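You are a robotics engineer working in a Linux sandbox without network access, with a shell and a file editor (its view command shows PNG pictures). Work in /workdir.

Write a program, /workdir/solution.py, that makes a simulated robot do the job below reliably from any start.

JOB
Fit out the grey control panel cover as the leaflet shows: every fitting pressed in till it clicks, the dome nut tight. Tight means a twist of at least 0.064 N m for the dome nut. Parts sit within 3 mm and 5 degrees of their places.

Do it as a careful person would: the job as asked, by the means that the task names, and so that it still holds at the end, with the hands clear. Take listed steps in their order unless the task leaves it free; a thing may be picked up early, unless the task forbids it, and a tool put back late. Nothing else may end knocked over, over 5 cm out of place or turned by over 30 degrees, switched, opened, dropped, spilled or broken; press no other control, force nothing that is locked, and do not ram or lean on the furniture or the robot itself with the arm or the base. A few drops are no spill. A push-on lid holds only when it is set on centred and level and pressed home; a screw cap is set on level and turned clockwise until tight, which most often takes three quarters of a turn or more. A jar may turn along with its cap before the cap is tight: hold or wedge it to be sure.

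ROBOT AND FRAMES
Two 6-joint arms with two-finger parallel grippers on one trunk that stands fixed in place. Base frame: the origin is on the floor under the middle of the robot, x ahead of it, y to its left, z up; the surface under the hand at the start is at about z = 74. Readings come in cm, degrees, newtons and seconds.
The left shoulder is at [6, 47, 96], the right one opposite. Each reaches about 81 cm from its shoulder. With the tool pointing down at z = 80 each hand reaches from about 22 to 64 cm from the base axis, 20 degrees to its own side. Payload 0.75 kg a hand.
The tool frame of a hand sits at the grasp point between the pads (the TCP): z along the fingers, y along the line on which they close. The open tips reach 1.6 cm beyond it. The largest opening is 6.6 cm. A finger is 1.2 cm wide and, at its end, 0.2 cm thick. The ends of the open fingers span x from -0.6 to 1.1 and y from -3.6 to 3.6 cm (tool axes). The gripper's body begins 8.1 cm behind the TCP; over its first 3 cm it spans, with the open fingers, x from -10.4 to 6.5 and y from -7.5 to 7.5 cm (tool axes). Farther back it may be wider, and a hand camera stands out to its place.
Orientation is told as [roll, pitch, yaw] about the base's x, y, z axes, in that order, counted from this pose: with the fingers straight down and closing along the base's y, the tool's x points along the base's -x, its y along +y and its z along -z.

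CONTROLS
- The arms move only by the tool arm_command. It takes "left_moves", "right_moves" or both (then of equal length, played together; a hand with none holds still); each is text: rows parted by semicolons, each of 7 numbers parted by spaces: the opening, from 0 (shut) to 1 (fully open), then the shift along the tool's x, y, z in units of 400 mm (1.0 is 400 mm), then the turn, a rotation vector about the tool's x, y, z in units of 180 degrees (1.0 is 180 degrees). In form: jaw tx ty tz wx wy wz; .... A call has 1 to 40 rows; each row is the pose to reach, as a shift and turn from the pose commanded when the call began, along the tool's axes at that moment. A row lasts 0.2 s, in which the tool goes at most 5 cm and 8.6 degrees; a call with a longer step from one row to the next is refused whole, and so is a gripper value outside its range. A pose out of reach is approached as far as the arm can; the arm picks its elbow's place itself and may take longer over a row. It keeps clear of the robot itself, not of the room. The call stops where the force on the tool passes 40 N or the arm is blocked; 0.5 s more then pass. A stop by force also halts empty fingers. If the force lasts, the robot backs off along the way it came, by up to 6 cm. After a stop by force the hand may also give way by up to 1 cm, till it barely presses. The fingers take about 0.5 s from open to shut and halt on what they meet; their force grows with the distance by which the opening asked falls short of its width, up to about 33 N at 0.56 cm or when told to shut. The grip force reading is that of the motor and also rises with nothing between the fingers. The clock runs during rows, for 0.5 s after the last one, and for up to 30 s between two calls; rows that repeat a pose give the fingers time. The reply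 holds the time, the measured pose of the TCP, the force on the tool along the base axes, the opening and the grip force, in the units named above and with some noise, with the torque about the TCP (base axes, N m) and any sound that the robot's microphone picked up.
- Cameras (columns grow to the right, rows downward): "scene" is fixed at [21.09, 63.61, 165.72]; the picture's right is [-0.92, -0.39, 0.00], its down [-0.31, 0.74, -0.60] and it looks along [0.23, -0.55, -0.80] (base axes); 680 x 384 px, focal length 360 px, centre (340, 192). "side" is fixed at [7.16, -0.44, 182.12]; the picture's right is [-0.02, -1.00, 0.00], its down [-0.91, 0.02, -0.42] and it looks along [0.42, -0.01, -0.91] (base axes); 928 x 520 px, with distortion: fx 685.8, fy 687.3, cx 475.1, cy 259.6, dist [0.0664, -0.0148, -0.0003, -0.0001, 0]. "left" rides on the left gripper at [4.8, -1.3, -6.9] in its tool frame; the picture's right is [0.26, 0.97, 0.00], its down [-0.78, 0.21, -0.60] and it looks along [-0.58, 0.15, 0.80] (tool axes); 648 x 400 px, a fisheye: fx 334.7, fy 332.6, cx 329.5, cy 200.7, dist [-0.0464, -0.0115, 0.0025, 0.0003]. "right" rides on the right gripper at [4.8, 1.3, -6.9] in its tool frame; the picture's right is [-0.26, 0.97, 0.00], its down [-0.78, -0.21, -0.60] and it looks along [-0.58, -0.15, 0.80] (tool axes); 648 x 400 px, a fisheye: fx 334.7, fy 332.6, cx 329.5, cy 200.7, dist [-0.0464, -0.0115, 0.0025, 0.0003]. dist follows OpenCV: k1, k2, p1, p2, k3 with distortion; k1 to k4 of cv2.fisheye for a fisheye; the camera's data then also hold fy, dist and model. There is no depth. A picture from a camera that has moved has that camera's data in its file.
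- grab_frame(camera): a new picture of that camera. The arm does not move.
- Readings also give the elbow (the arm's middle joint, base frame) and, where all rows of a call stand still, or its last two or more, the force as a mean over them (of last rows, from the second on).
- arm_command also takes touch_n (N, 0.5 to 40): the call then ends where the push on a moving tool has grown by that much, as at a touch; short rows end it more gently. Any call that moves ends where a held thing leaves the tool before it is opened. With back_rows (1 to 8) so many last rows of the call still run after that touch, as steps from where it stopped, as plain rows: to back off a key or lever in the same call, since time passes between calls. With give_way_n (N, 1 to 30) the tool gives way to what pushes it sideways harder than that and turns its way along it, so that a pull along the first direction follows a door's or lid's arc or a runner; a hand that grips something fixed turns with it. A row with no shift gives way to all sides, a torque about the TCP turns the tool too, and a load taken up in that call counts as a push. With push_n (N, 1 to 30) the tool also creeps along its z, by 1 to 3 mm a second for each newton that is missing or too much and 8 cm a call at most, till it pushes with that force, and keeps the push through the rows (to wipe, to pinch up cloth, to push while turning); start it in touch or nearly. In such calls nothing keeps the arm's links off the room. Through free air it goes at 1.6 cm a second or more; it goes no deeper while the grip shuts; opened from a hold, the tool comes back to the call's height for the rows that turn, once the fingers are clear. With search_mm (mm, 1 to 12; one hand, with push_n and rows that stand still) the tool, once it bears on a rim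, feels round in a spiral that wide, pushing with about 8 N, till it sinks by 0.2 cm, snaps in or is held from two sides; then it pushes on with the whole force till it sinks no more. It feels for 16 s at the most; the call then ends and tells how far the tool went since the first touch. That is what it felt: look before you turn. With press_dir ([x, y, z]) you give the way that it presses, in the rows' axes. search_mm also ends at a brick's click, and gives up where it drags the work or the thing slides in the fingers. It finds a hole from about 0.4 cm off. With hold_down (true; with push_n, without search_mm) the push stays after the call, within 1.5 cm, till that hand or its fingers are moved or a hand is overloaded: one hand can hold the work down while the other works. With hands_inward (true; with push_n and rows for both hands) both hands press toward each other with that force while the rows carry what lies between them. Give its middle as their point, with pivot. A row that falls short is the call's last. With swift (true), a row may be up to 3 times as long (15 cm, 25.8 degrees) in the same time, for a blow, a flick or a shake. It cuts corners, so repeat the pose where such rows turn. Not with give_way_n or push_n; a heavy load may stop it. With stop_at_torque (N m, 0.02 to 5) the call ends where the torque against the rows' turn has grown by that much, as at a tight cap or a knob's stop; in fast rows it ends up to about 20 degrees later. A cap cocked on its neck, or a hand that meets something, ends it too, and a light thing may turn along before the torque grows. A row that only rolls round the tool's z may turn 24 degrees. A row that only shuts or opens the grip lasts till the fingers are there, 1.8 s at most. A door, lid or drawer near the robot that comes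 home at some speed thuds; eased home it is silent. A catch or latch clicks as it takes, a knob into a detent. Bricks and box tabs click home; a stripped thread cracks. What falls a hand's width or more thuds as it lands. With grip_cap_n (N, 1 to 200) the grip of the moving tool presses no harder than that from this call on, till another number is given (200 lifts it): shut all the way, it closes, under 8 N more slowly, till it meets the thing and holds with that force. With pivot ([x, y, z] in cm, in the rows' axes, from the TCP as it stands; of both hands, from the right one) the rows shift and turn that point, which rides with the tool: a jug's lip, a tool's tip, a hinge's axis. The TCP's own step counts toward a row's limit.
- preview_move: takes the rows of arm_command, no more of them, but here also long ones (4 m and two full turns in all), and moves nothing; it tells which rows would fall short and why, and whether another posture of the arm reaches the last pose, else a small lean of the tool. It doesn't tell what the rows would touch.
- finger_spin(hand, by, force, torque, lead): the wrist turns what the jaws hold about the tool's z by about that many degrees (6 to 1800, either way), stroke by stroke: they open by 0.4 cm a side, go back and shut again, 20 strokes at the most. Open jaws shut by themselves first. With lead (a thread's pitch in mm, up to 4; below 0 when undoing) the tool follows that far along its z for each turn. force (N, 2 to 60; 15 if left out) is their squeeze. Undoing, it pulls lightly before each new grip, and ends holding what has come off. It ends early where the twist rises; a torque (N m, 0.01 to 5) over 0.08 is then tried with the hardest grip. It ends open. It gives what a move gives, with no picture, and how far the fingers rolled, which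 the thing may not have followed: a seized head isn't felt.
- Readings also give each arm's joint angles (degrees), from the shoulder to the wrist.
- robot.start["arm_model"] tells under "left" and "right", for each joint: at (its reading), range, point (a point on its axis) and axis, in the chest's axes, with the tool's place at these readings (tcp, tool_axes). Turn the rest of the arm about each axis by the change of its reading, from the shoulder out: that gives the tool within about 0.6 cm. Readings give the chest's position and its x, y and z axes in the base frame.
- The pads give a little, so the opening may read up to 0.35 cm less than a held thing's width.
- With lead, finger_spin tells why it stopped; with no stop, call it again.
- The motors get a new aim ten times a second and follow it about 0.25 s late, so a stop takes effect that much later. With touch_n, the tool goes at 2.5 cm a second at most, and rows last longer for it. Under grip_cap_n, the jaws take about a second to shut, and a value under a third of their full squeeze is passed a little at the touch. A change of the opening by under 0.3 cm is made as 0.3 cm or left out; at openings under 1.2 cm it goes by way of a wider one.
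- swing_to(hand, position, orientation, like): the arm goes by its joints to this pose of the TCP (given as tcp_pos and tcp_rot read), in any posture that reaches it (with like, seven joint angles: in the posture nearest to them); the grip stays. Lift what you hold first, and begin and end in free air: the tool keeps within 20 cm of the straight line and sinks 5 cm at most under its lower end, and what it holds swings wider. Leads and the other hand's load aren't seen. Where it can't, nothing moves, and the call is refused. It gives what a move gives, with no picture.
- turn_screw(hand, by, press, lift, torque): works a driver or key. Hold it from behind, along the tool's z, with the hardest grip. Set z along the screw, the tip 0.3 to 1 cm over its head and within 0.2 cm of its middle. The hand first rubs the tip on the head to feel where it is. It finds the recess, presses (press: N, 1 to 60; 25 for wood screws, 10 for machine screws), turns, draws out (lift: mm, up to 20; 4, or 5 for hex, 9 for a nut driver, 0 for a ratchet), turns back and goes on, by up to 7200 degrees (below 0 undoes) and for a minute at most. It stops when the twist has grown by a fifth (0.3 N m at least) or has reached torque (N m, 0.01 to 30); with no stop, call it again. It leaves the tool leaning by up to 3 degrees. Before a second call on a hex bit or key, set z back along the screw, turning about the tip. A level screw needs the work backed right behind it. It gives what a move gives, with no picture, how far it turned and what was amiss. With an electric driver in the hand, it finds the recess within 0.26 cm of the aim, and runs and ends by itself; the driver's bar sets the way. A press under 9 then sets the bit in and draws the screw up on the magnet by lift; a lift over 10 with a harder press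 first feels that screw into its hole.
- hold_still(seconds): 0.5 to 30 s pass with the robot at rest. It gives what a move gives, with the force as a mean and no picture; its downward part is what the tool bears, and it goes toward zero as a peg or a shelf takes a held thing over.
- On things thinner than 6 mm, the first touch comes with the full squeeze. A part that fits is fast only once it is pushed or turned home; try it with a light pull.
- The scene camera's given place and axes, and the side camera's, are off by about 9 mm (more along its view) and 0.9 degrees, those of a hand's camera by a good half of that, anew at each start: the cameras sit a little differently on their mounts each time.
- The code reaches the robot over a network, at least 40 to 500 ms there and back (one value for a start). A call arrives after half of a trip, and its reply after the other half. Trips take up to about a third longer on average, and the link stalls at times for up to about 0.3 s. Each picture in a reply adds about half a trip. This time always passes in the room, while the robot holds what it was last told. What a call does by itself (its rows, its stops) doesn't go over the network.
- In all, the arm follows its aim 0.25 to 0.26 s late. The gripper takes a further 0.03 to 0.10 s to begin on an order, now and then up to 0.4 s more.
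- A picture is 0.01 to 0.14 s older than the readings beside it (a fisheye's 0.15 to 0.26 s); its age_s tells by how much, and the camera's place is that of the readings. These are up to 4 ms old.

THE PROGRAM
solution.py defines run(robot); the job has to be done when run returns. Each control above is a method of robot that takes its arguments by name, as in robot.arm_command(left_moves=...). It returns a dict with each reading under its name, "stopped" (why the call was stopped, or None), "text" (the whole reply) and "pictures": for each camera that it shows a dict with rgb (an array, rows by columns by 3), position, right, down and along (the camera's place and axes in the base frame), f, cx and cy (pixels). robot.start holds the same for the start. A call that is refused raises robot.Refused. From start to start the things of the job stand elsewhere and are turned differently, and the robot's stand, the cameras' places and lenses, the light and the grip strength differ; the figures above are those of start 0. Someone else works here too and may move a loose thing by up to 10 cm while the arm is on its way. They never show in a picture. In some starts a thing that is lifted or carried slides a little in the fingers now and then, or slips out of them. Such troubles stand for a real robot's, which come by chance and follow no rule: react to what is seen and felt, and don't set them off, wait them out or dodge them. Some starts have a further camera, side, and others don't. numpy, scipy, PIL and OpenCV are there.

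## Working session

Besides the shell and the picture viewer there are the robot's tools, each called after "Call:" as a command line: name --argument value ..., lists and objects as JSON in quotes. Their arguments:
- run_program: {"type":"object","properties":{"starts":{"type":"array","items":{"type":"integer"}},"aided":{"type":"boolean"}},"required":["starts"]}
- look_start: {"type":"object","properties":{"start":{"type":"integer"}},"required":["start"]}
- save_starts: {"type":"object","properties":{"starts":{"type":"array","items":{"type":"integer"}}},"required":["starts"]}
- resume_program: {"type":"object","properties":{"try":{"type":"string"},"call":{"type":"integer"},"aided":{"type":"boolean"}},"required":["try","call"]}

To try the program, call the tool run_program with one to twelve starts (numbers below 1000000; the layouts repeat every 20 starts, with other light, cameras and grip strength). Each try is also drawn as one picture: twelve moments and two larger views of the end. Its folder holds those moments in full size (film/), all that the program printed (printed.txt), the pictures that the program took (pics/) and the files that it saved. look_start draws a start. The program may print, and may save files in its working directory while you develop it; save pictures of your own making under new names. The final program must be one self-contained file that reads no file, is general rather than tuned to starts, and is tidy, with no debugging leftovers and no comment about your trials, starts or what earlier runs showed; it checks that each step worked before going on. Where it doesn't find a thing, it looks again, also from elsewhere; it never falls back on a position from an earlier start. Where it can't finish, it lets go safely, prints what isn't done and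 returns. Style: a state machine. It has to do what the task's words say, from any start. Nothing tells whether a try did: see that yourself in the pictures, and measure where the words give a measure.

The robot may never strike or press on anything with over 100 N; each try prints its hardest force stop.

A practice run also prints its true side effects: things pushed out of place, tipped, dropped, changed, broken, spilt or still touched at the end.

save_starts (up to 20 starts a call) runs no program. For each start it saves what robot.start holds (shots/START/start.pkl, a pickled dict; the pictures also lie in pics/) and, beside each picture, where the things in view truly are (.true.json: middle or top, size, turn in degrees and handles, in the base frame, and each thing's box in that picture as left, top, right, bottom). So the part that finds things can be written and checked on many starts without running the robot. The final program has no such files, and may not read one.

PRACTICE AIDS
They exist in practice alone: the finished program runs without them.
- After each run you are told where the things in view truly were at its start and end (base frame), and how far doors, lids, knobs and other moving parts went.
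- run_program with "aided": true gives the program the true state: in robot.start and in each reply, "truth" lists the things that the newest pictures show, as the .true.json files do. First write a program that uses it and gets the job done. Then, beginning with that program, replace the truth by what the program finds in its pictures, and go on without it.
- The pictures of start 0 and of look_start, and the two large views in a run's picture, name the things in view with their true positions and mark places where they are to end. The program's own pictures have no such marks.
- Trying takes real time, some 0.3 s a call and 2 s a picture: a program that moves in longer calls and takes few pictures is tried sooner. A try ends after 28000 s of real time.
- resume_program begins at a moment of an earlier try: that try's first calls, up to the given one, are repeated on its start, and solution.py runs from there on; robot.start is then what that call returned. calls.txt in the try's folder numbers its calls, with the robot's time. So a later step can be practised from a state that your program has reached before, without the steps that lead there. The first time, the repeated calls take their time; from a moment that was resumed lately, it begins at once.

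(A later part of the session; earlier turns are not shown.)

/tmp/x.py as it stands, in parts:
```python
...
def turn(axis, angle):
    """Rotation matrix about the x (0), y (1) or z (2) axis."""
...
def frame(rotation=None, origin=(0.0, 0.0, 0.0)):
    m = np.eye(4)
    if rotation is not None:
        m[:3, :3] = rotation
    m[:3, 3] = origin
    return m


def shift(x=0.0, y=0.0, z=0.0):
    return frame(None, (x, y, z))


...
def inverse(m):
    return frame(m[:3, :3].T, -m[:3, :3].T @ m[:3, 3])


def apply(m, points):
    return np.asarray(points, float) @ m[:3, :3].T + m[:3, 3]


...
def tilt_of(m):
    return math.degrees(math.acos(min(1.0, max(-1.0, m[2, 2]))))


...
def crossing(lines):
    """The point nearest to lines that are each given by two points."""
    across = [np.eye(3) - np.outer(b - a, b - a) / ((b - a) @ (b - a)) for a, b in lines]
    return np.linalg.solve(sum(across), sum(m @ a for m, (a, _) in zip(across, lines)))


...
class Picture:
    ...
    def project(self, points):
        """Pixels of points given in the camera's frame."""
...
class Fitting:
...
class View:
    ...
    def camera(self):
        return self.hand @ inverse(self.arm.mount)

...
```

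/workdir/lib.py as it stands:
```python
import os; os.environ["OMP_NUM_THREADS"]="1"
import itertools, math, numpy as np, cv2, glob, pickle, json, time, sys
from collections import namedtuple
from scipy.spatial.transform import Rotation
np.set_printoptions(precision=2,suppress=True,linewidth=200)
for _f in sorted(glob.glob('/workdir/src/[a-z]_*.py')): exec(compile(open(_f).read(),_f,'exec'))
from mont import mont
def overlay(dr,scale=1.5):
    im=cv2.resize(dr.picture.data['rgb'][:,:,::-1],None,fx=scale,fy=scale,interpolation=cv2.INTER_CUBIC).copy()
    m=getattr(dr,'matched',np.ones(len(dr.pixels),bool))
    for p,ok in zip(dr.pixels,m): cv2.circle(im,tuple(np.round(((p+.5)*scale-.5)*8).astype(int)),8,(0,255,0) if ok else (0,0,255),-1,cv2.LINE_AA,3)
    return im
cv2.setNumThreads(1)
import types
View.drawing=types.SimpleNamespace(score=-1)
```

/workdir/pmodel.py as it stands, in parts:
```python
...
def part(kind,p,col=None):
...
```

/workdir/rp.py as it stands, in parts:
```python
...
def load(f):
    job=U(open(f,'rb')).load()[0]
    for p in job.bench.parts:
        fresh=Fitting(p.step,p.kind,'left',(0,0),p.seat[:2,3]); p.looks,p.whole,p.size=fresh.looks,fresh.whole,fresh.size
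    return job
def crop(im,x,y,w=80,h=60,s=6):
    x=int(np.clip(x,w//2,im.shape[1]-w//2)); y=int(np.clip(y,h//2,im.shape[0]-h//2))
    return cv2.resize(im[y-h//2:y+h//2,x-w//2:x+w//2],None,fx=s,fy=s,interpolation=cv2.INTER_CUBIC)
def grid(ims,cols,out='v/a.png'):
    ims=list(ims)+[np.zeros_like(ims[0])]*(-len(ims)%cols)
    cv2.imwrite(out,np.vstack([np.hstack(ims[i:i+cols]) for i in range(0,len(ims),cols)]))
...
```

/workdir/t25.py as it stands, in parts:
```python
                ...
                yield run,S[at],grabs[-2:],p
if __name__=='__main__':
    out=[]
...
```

```bash
cd /workdir && cat > t26.py <<'E'
from rp import *
D=pickle.load(open('near_032.pkl','rb'))
def attitudes(part):
    spins=[0] if part.round or part.kind=='nut' else range(0,90 if part.kind=='gland' else 180,30)
    for tilt in range(0,181,30):
        for az in np.linspace(0,360,max(1,round(12*math.sin(math.radians(tilt)))),endpoint=False):
            for spin in spins: yield turn(2,az)@turn(1,tilt)@turn(2,spin)
def one(view,part,pose,spread,reaches=(6,4,3,2)):
    tc=inverse(view.camera); c=apply(pose,(0,0,0.6*part.size.height))
    m,_,d=fit(view.picture,[(part.whole,tc@pose)],[0],tc@shift(*c),spread,view.masks,reaches=reaches,coarse=True,alone=True)
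    return view.camera@m@tc@pose,d
def job(i):
    run,n,j,views,poses,lines,t=D[i]; part=j.part
    if max(part.size.half)>=2: return None
    fresh=Fitting(part.step,part.kind,'left',(0,0),part.seat[:2,3]); part.whole=fresh.whole
    for v in views: v.picture.rgb=v.picture.data['rgb'].astype(np.float32)
    c=crossing(lines); res=[]; t0=time.time()
    for R in attitudes(part):
        pose=frame(R,c-R@(0,0,0.6*part.size.height))
        p,d=one(views[0],part,pose,(0.2,0.2,0.05,8,8,8),(4,2)); res.append((d.score,p))
    res.sort(key=lambda e:-e[0]); out=[]
    for s,p in res[:8]:
        p2,d2=one(views[1],part,p,(0.15,0.15,0.1,4,4,4)); p1,d1=one(views[0],part,p2,(0.1,0.1,0.05,.1,.1,.1))
        out.append((d1.score+d2.score,p2,d1,d2))
    out.sort(key=lambda e:-e[0])
    ims=[]
    for v,d in zip(views,out[0][2:]):
        q=v.picture.project(apply(inverse(v.camera),c)); ims.append(crop(overlay(d,1.5),*(q*1.5),150,150,1))
    im=np.vstack(ims); cv2.putText(im,str(i),(2,12),0,0.45,(255,255,255))
    return '%d %s T%s old %.0f | %s %.0fs'%(i,part.kind,t and t['tilt'],tilt_of(poses[1]),' '.join('%.0f:%.2f'%(tilt_of(p),s) for s,p,*_ in out[:5]),time.time()-t0),im
if __name__=='__main__':
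    import multiprocessing as mp
    sel=list(map(int,sys.argv[1:])) or range(len(D))
    R=[r for r in mp.Pool(2).map(job,sel,1) if r]
    for r in R: print(r[0])
    grid([r[1] for r in R][:36],12)
E
time python3 t26.py
```

```text
0 rivet T92 old 92 | 86:1.72 117:1.24 58:1.07 30:1.02 29:0.81 4s
1 rivet T0 old 0 | 1:1.86 179:1.73 149:1.42 29:1.35 29:1.33 4s
2 rivet T180 old 0 | 1:1.73 180:1.72 31:1.39 149:1.32 29:1.29 4s
3 rivet T180 old 180 | 180:1.82 120:1.50 62:1.47 151:1.35 30:1.33 4s
4 grommet T180 old 0 | 22:1.63 179:1.61 153:1.58 148:1.56 126:1.55 4s
7 green lamp T96 old 92 | 94:1.77 117:1.49 31:1.44 5:1.41 62:1.31 3s
8 yellow lamp T0 old 0 | 0:1.80 29:1.76 176:1.75 30:1.66 31:1.57 3s
9 key T90 old 74 | 90:1.44 87:1.27 116:1.04 142:0.86 122:0.83 20s
10 key T0 old 0 | 1:1.81 11:1.69 7:1.67 13:1.47 18:1.42 18s
11 gland T30 old 0 | 33:1.26 30:1.23 30:1.22 48:1.22 54:1.19 12s
14 stop button TNone old 79 | 75:1.72 74:1.69 107:1.29 107:1.26 123:1.26 3s
15 stop button TNone old 79 | 75:1.69 72:1.64 78:1.62 107:1.32 126:1.29 3s
17 nut TNone old 0 | 1:1.79 24:1.47 22:1.42 18:1.37 22:1.23 4s
18 rivet TNone old 6 | 29:1.47 28:1.41 149:1.39 1:1.24 33:1.15 3s
19 rivet T92 old 92 | 90:1.69 118:1.42 60:1.23 179:1.20 32:1.09 3s
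20 rivet T46 old 0 | 52:1.80 151:1.73 1:1.54 152:1.52 31:1.49 3s
21 rivet T92 old 92 | 91:1.87 149:1.51 151:1.50 30:1.33 120:1.29 2s
22 rivet T62 old 0 | 60:1.67 2:1.62 177:1.57 150:1.52 31:1.46 3s
23 rivet T92 old 92 | 93:1.78 116:1.47 62:1.32 178:1.22 30:1.19 3s
25 grommet T0 old 0 | 0:1.89 147:1.64 156:1.64 148:1.63 19:1.63 4s
27 grommet T33 old 0 | 30:1.88 30:1.83 151:1.58 152:1.57 153:1.55 3s
28 yellow lamp T96 old 92 | 90:1.35 4:1.33 117:1.27 30:1.26 61:1.22 3s
29 red lamp T0 old 6 | 1:1.91 28:1.91 176:1.84 153:1.73 30:1.67 2s
30 key T0 old 0 | 4:1.93 1:1.91 3:1.91 9:1.61 20:1.34 20s
31 key T35 old 0 | 36:1.91 41:1.88 154:1.35 173:1.33 27:1.27 17s
32 gland T31 old 0 | 26:1.27 28:1.05 4:1.02 148:0.94 55:0.93 12s
33 gland T33 old 0 | 52:1.01 22:1.01 171:0.97 149:0.97 150:0.88 10s
34 gland T34 old 0 | 95:0.96 92:0.80 58:0.78 35:0.76 124:0.76 10s
35 gland T90 old 88 | 90:0.92 92:0.90 118:0.89 119:0.84 62:0.79 9s
39 stop button TNone old 92 | 76:1.35 73:1.19 91:1.04 93:0.99 103:0.91 3s
41 nut TNone old 6 | 2:1.65 25:1.31 25:1.27 20:1.26 147:1.15 3s
42 rivet T0 old 0 | 1:1.59 179:1.46 27:1.24 30:1.04 123:0.95 3s
43 rivet T0 old 0 | 1:1.86 177:1.77 29:1.49 28:1.45 29:1.45 3s
44 rivet T0 old 0 | 1:1.85 179:1.75 30:1.51 31:1.50 149:1.48 3s
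45 rivet T180 old 0 | 1:1.61 179:1.47 29:1.44 29:1.42 59:1.25 3s
46 rivet T180 old 0 | 0:1.80 179:1.72 150:1.43 27:1.37 32:1.36 3s
47 rivet T180 old 180 | 179:1.82 2:1.71 31:1.37 149:1.30 150:1.23 3s
49 grommet T0 old 2 | 1:1.93 119:1.72 28:1.59 31:1.58 59:1.51 3s
51 grommet T28 old 4 | 27:1.93 27:1.93 153:1.47 157:1.41 124:1.34 3s
52 green lamp T96 old 79 | 93:1.47 111:1.26 26:1.17 1:1.15 28:1.15 3s
53 red lamp T96 old 92 | 93:1.89 116:1.60 86:1.54 145:1.50 30:1.46 3s
54 yellow lamp T96 old 83 | 96:1.62 64:1.39 5:1.32 27:1.24 30:1.19 2s
55 key T0 old 0 | 1:1.84 3:1.80 5:1.71 9:1.57 14:1.48 18s
56 key T0 old 0 | 1:1.93 21:1.55 16:1.50 20:1.44 160:1.38 19s
58 gland T0 old 0 | 1:1.59 29:1.29 52:1.25 21:1.18 49:1.15 9s
59 nut TNone old 0 | 2:1.54 18:1.41 33:1.08 19:1.04 125:0.98 4s
60 stop button TNone old 1 | 177:1.70 2:1.68 30:1.68 150:1.62 44:1.62 3s
62 rivet T92 old 92 | 92:1.87 89:1.82 124:1.63 116:1.48 29:0.93 3s
63 rivet T0 old 0 | 0:1.89 180:1.69 29:1.26 56:1.23 153:1.20 3s
64 rivet T0 old 0 | 1:1.87 58:1.43 150:1.36 149:1.25 26:1.14 3s
65 rivet T92 old 92 | 91:1.71 29:1.49 178:1.37 59:1.22 59:1.21 3s
67 grommet T35 old 0 | 31:1.85 31:1.85 48:1.81 156:1.67 174:1.63 3s
69 grommet T0 old 0 | 0:1.93 146:1.73 153:1.66 179:1.62 26:1.61 4s
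70 yellow lamp T0 old 0 | 27:1.54 2:1.50 120:1.45 30:1.43 28:1.36 2s
71 red lamp T96 old 92 | 64:1.16 87:1.07 31:0.79 120:0.72 31:0.72 3s
72 key T0 old 2 | 1:1.94 2:1.94 17:1.38 28:1.29 23:1.21 17s
73 key T118 old 74 | 26:0.60 91:0.56 92:0.54 120:0.48 122:0.47 20s
74 key T118 old 74 | 114:1.42 115:1.11 114:1.01 93:0.94 98:0.93 18s
75 key T135 old 74 | 24:1.47 31:1.22 47:1.13 123:0.96 116:0.86 17s
76 gland T18 old 0 | 21:1.49 19:1.35 0:1.32 50:1.24 52:1.10 10s
78 nut TNone old 177 | 23:1.32 176:1.29 3:1.23 158:1.21 61:1.19 3s
79 stop button TNone old 75 | 75:1.59 106:1.51 109:1.47 54:1.05 53:0.96 3s
real	3m19.396s
user	6m24.731s
sys	0m7.795s
```

```bash
cd /workdir && cat lg.sh; sed -n '/^#460 /,/^#479 /p' runs/032_start132/dev.txt | cut -c1-190 | head -60; echo; sed -n '/^#1008 /,/^#1037 /p' runs/032_start121/dev.txt | grep -v grab_frame | cut -c1-170 | head -90
```

```text
#!/bin/bash
# compact log: lg.sh run [from-call]
sed -e 's/np.float64//g; s/arm_command//; s/grab_frame.*/pic/; s/  */ /g; s/\([0-9]\.[0-9][0-9]\)[0-9]\{4,\}/\1/g; s/\[ /[/g; s/ w=[0-9]*//' runs/$1/dev.txt | grep -v -e 'stops so far' -e '>> stopped' | awk -v from=${2:-0} -v to=${3:-99999} '/^#/{n=substr($1,2)+0} n>=from && n<=to' | cut -c1-${W:-200}
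#460 t=894.9 w=827 arm_command  r rows 1 p[39.79, -24.68, 80.88] F[0.78, -0.03, 4.47] w3.86 g0
#461 t=894.9 w=829 grab_frame {'camera': 'right'}
    right 0.87 surprise 1.0
    part 0.77 off [-0.06 -0.06 -0.01  0.05  0.06 -0.15]
    miss [0.07 0.15 0.31 0.61 0.24 0.13]
#462 t=896.7 w=830 arm_command  r rows 4 p[39.6, -24.8, 78.1] F[-0.8, -0.8, 4.0] w3.86 g0
#463 t=897.7 w=831 arm_command  r rows 2 p[39.83, -24.81, 78.42] F[3.5, 2.8, -7.5] w3.86 g0
#464 t=898.7 w=832 arm_command  r rows 2 p[39.82, -24.72, 78.34] F[-6.4, -1.5, 4.8] w3.86 g0
    down [0.06 0.19 0.09]
    == grasp
#465 t=900.0 w=834 arm_command {'grip_cap_n': 200} r rows 2 p[39.85, -24.76, 78.33] F[-7.15, -3.0, 2.94] w2.27 g33
    opening 2.27 for 2.4
    slip [-0.18 -0.05  0.01  0.14 -0.19  0.17]
    == carry
#466 t=902.0 w=835 arm_command  r rows 22 p[40.14, -24.58, 81.4] F[-0.3, -0.5, -0.8] w0.00 g26 STOP stopped in row 5 (right hand): the held thing left the tool; the commanded pose is now the
      >> stopped in row 5 (right hand): the held thing left the tool; the commanded pose is now the measured one
    RESULT DROP key [ 39.9  -23.44  79.26] row 19
    == seek
#467 t=902.0 w=837 grab_frame {'camera': 'side'}
    RESULT seek key hand [ 39.9  -23.44  79.26]
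#468 t=904.6 w=838 arm_command  r rows 40 p[27.51, -41.65, 78.54] F[6.7, -1.4, -4.7] w6.56 g0
      >> right hand out of reach, approached as far as the arm can: row 9 (row 9: the arm would meet the robot's body; short by 0.8 cm and 1.0 degrees)
#469 t=906.3 w=839 arm_command  r rows 5 p[28.0, -40.54, 76.95] F[-4.68, -0.02, 3.41] w6.56 g0
#470 t=907.1 w=840 arm_command  r rows 1 p[28.02, -40.54, 76.95] F[-4.44, -0.31, 4.81] w6.56 g0
#471 t=907.1 w=841 grab_frame {'camera': 'right'}
#472 t=919.4 w=858 arm_command  r rows 40 p[28.13, -40.49, 76.98] F[-0.3, -0.4, 1.3] w6.56 g0
      >> right hand out of reach, approached as far as the arm can: row 1 (row 1: the arm would meet the robot's body; short by 1.1 cm and 6.0 degrees)
#473 t=920.8 w=858 arm_command  r rows 4 p[28.36, -40.51, 75.91] F[-10.66, -6.81, 21.43] w6.59 g1
#474 t=921.7 w=859 arm_command  r rows 1 p[28.36, -40.51, 75.91] F[-11.41, -8.21, 25.79] w6.59 g1
#475 t=921.7 w=860 grab_frame {'camera': 'right'}
#476 t=934.2 w=881 arm_command  r rows 40 p[28.22, -40.64, 75.82] F[3.3, -2.9, -3.5] w6.56 g0
      >> right hand out of reach, approached as far as the arm can: row 1 (row 1: the arm would meet the robot's body; short by 1.0 cm and 4.0 degrees)
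#477 t=935.4 w=882 arm_command  r rows 4 p[28.22, -40.57, 75.87] F[-17.5, -12.02, 50.11] w6.59 g1 STOP stopped in row 4 (right hand): the force on the tool passed its limit at 58 N (the read
      >> stops so far: 1, the hardest at 58 N
      >> stopped in row 4 (right hand): the force on the tool passed its limit at 58 N (the readings are from after the stop); the commanded pose is now the measured one
#478 t=936.3 w=882 arm_command  r rows 1 p[28.21, -40.57, 75.88] F[-0.84, 0.17, 3.61] w6.59 g0
      >> stops so far: 1, the hardest at 58 N
#479 t=936.3 w=884 grab_frame {'camera': 'right'}

#1008 t=2140.8 w=1877 arm_command  l rows 1 p[59.17, 32.97, 87.08] F[-1.01, 0.68, 3.52] w6.55 g0
      >> stops so far: 12, the hardest at 40 N
    spot [57.02 29.64 75.  ] 0 0.57 0.77 1.05
    RESULT stray [56.95 29.69 75.14] tilt 0 moved [-0.07  0.04  0.13]
    RESULT truth choose [56.95 29.69 75.14] [(0.7, [57.6, 29.5, 75.1], 2)]
    == choose
    PLAN bezel left 9.1 Grasp(heading=0, lean=20, tip=(0.26666666666666666, 3.835, 0.3710100716628344), width=1.29, cost=0.0) 
    == approach
#1010 t=2151.4 w=1885 arm_command  l rows 39 p[60.54, 31.78, 78.86] F[-1.17, 0.75, 4.27] w2.64 g0
      >> stops so far: 12, the hardest at 40 N
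#1011 t=2152.4 w=1885 arm_command  l rows 1 p[60.54, 31.78, 78.83] F[-1.45, 0.39, 4.49] w2.64 g0
      >> stops so far: 12, the hardest at 40 N
    part 0.69 off [-0.14 -0.02  0.   -0.01 -0.01 -0.52]
    miss [-0.01 -0.07 -0.08 -0.08  0.06  0.56]
#1013 t=2154.6 w=1888 arm_command  l rows 3 p[60.4, 31.75, 76.79] F[-10.8, 2.3, 3.8] w2.64 g0
      >> stops so far: 12, the hardest at 40 N
#1014 t=2155.9 w=1888 arm_command  l rows 2 p[60.67, 31.82, 76.8] F[10.7, -2.7, -2.9] w2.64 g0
      >> stops so far: 12, the hardest at 40 N
    down [ 0.14 -0.04 -0.11]
    == grasp
#1015 t=2157.4 w=1889 arm_command {'grip_cap_n': 200} l rows 2 p[60.58, 31.83, 76.82] F[1.44, -0.12, -0.84] w1.07 g33
      >> stops so far: 12, the hardest at 40 N
    opening 1.07 for 1.29
    slip [-0.    0.02 -0.1  -0.13  0.11 -0.16]
    == carry
#1016 t=2160.7 w=1891 arm_command  l rows 40 p[60.65, 31.83, 86.89] F[3.4, -0.6, 0.4] w0.00 g26 STOP stopped in row 10 (left hand): the held thing left the tool; the comm
      >> stops so far: 12, the hardest at 40 N
      >> stopped in row 10 (left hand): the held thing left the tool; the commanded pose is now the measured one
    == seek
    RESULT seek bezel hand [56.86 29.92 85.16]
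#1018 t=2169.1 w=1896 arm_command  l rows 35 p[50.54, 31.97, 94.17] F[1.3, -0.88, 4.6] w6.61 g0
      >> stops so far: 12, the hardest at 40 N
#1019 t=2170.2 w=1897 arm_command  l rows 1 p[50.52, 31.97, 94.15] F[0.64, 0.15, 3.82] w6.61 g0
      >> stops so far: 12, the hardest at 40 N
    spot [60.94 29.68 75.  ] 0 0.73 0.92 1.25
#1021 t=2176.1 w=1903 arm_command  l rows 14 p[60.7, 25.09, 87.11] F[-3.86, 1.79, 2.8] w6.61 g0
      >> stops so far: 12, the hardest at 40 N
#1022 t=2177.1 w=1903 arm_command  l rows 1 p[60.7, 25.09, 87.08] F[-5.83, 2.39, 1.95] w6.61 g0
      >> stops so far: 12, the hardest at 40 N
    spot [61.   29.78 75.01] 0 0.72 0.87 1.23
#1024 t=2180.8 w=1907 arm_command  l rows 9 p[63.26, 33.2, 86.85] F[18.82, -4.9, 0.24] w6.61 g0
      >> stops so far: 12, the hardest at 40 N
#1025 t=2181.8 w=1907 arm_command  l rows 1 p[63.26, 33.2, 86.85] F[15.98, -4.01, 0.59] w6.61 g0
      >> stops so far: 12, the hardest at 40 N
    spot [61.06 29.63 75.  ] 0 0.60 0.81 1.11
    RESULT stray [60.96 29.7  75.3 ] tilt 0 moved [-0.1   0.07  0.3 ]
    RESULT truth choose [60.96 29.7  75.3 ] [(0.7, [61.6, 29.5, 75.1], 1)]
    == choose
    PLAN bezel left 8.2 Grasp(heading=180, lean=-20, tip=(0.26666666666666666, 3.835, 0.3710100716628344), width=1.29, cost=0.0) 
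    == approach
#1027 t=2187.0 w=1911 arm_command  l rows 17 p[63.44, 32.34, 79.81] F[1.4, -0.2, 4.15] w2.70 g0
      >> stops so far: 12, the hardest at 40 N
#1028 t=2188.1 w=1912 arm_command  l rows 1 p[63.42, 32.35, 79.78] F[0.57, -0.38, 4.4] w2.70 g0
      >> stops so far: 12, the hardest at 40 N
    part 0.84 off [-0.12  0.05  0.   -0.02 -0.03  0.45]
    miss [ 0.08 -0.28  0.31 -0.16 -0.1  -0.05]
#1030 t=2190.0 w=1914 arm_command  l rows 2 p[63.3, 32.63, 78.87] F[-1.3, 0.2, 4.6] w2.70 g0
      >> stops so far: 12, the hardest at 40 N
#1031 t=2191.4 w=1915 arm_command  l rows 3 p[63.51, 32.5, 77.68] F[-12.2, 3.4, 4.0] w2.70 g0
      >> stops so far: 12, the hardest at 40 N
#1032 t=2192.7 w=1916 arm_command  l rows 2 p[63.26, 32.45, 77.33] F[5.7, -1.8, 0.6] w2.70 g0
      >> stops so far: 12, the hardest at 40 N
#1033 t=2193.8 w=1916 arm_command  l rows 2 p[63.49, 32.56, 77.66] F[-5.0, 0.5, -3.3] w2.70 g0
      >> stops so far: 12, the hardest at 40 N
    down [ 0.15 -0.06  0.19]
    == grasp
#1034 t=2195.3 w=1917 arm_command {'grip_cap_n': 200} l rows 2 p[63.66, 32.83, 77.67] F[2.85, -0.29, -0.61] w1.07 g33
      >> stops so far: 12, the hardest at 40 N
    opening 1.07 for 1.29
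    slip [ 0.25 -0.34  0.12  0.24  0.37  0.13]
    == carry
#1035 t=2201.3 w=1922 arm_command  l rows 26 p[60.26, 8.01, 88.11] F[-21.73, 18.86, 12.26] w1.04 g33 STOP stopped in row 26 (left hand): the force on the tool passed its 
      >> stops so far: 13, the hardest at 40 N
      >> stopped in row 26 (left hand): the force on the tool passed its limit at 40 N (the readings are from after the stop); the commanded pose is now the measured one
    == aim
#1036 t=2202.4 w=1923 arm_command  l rows 1 p[60.26, 8.0, 88.16] F[-10.26, 8.76, 0.11] w1.04 g32
      >> stops so far: 13, the hardest at 40 N
```

```bash
cd /workdir; ls; wc -l src/*.py; ls bak
```

```text
F.json
P.json
P2.json
__pycache__
ba.py
bak
bias.py
build.py
cal.py
cam.py
collect.py
dev.py
dr.py
dropx.py
drv.py
ed.py
exp.py
final.py
fing.py
fit0.py
hands.pkl
kd.py
kin.py
layouts.pkl
lb.sh
lg.sh
lib.py
mont.py
near_032.pkl
nutx.py
o1.txt
o2.txt
pics
plt.py
pmodel.py
rec.py
res.sh
rp.py
runs
sc.py
shots
sol_dev.py
solution.py
src
src_v1
start0
t1.py
t10.py
t11.py
t12.py
t13.py
t14.py
t15.py
t16.py
t17.py
t18.py
t19.py
t2.py
t20.py
t21.py
t22.py
t23.py
t24.py
t25.py
t26.py
t3.py
t4.py
t5.py
t6.py
t7.py
t8.py
t9.py
tr.py
upg.py
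v
va.pkl
vb.pkl
vc.pkl
views0.pkl
views1.pkl
  114 src/a_geom.py
  145 src/b_model.py
  357 src/c_vision.py
  197 src/d_arms.py
  173 src/e_kit.py
  236 src/f_bench.py
  594 src/g_job.py
 1816 total
final_031.py
src_016
src_025
src_030
```

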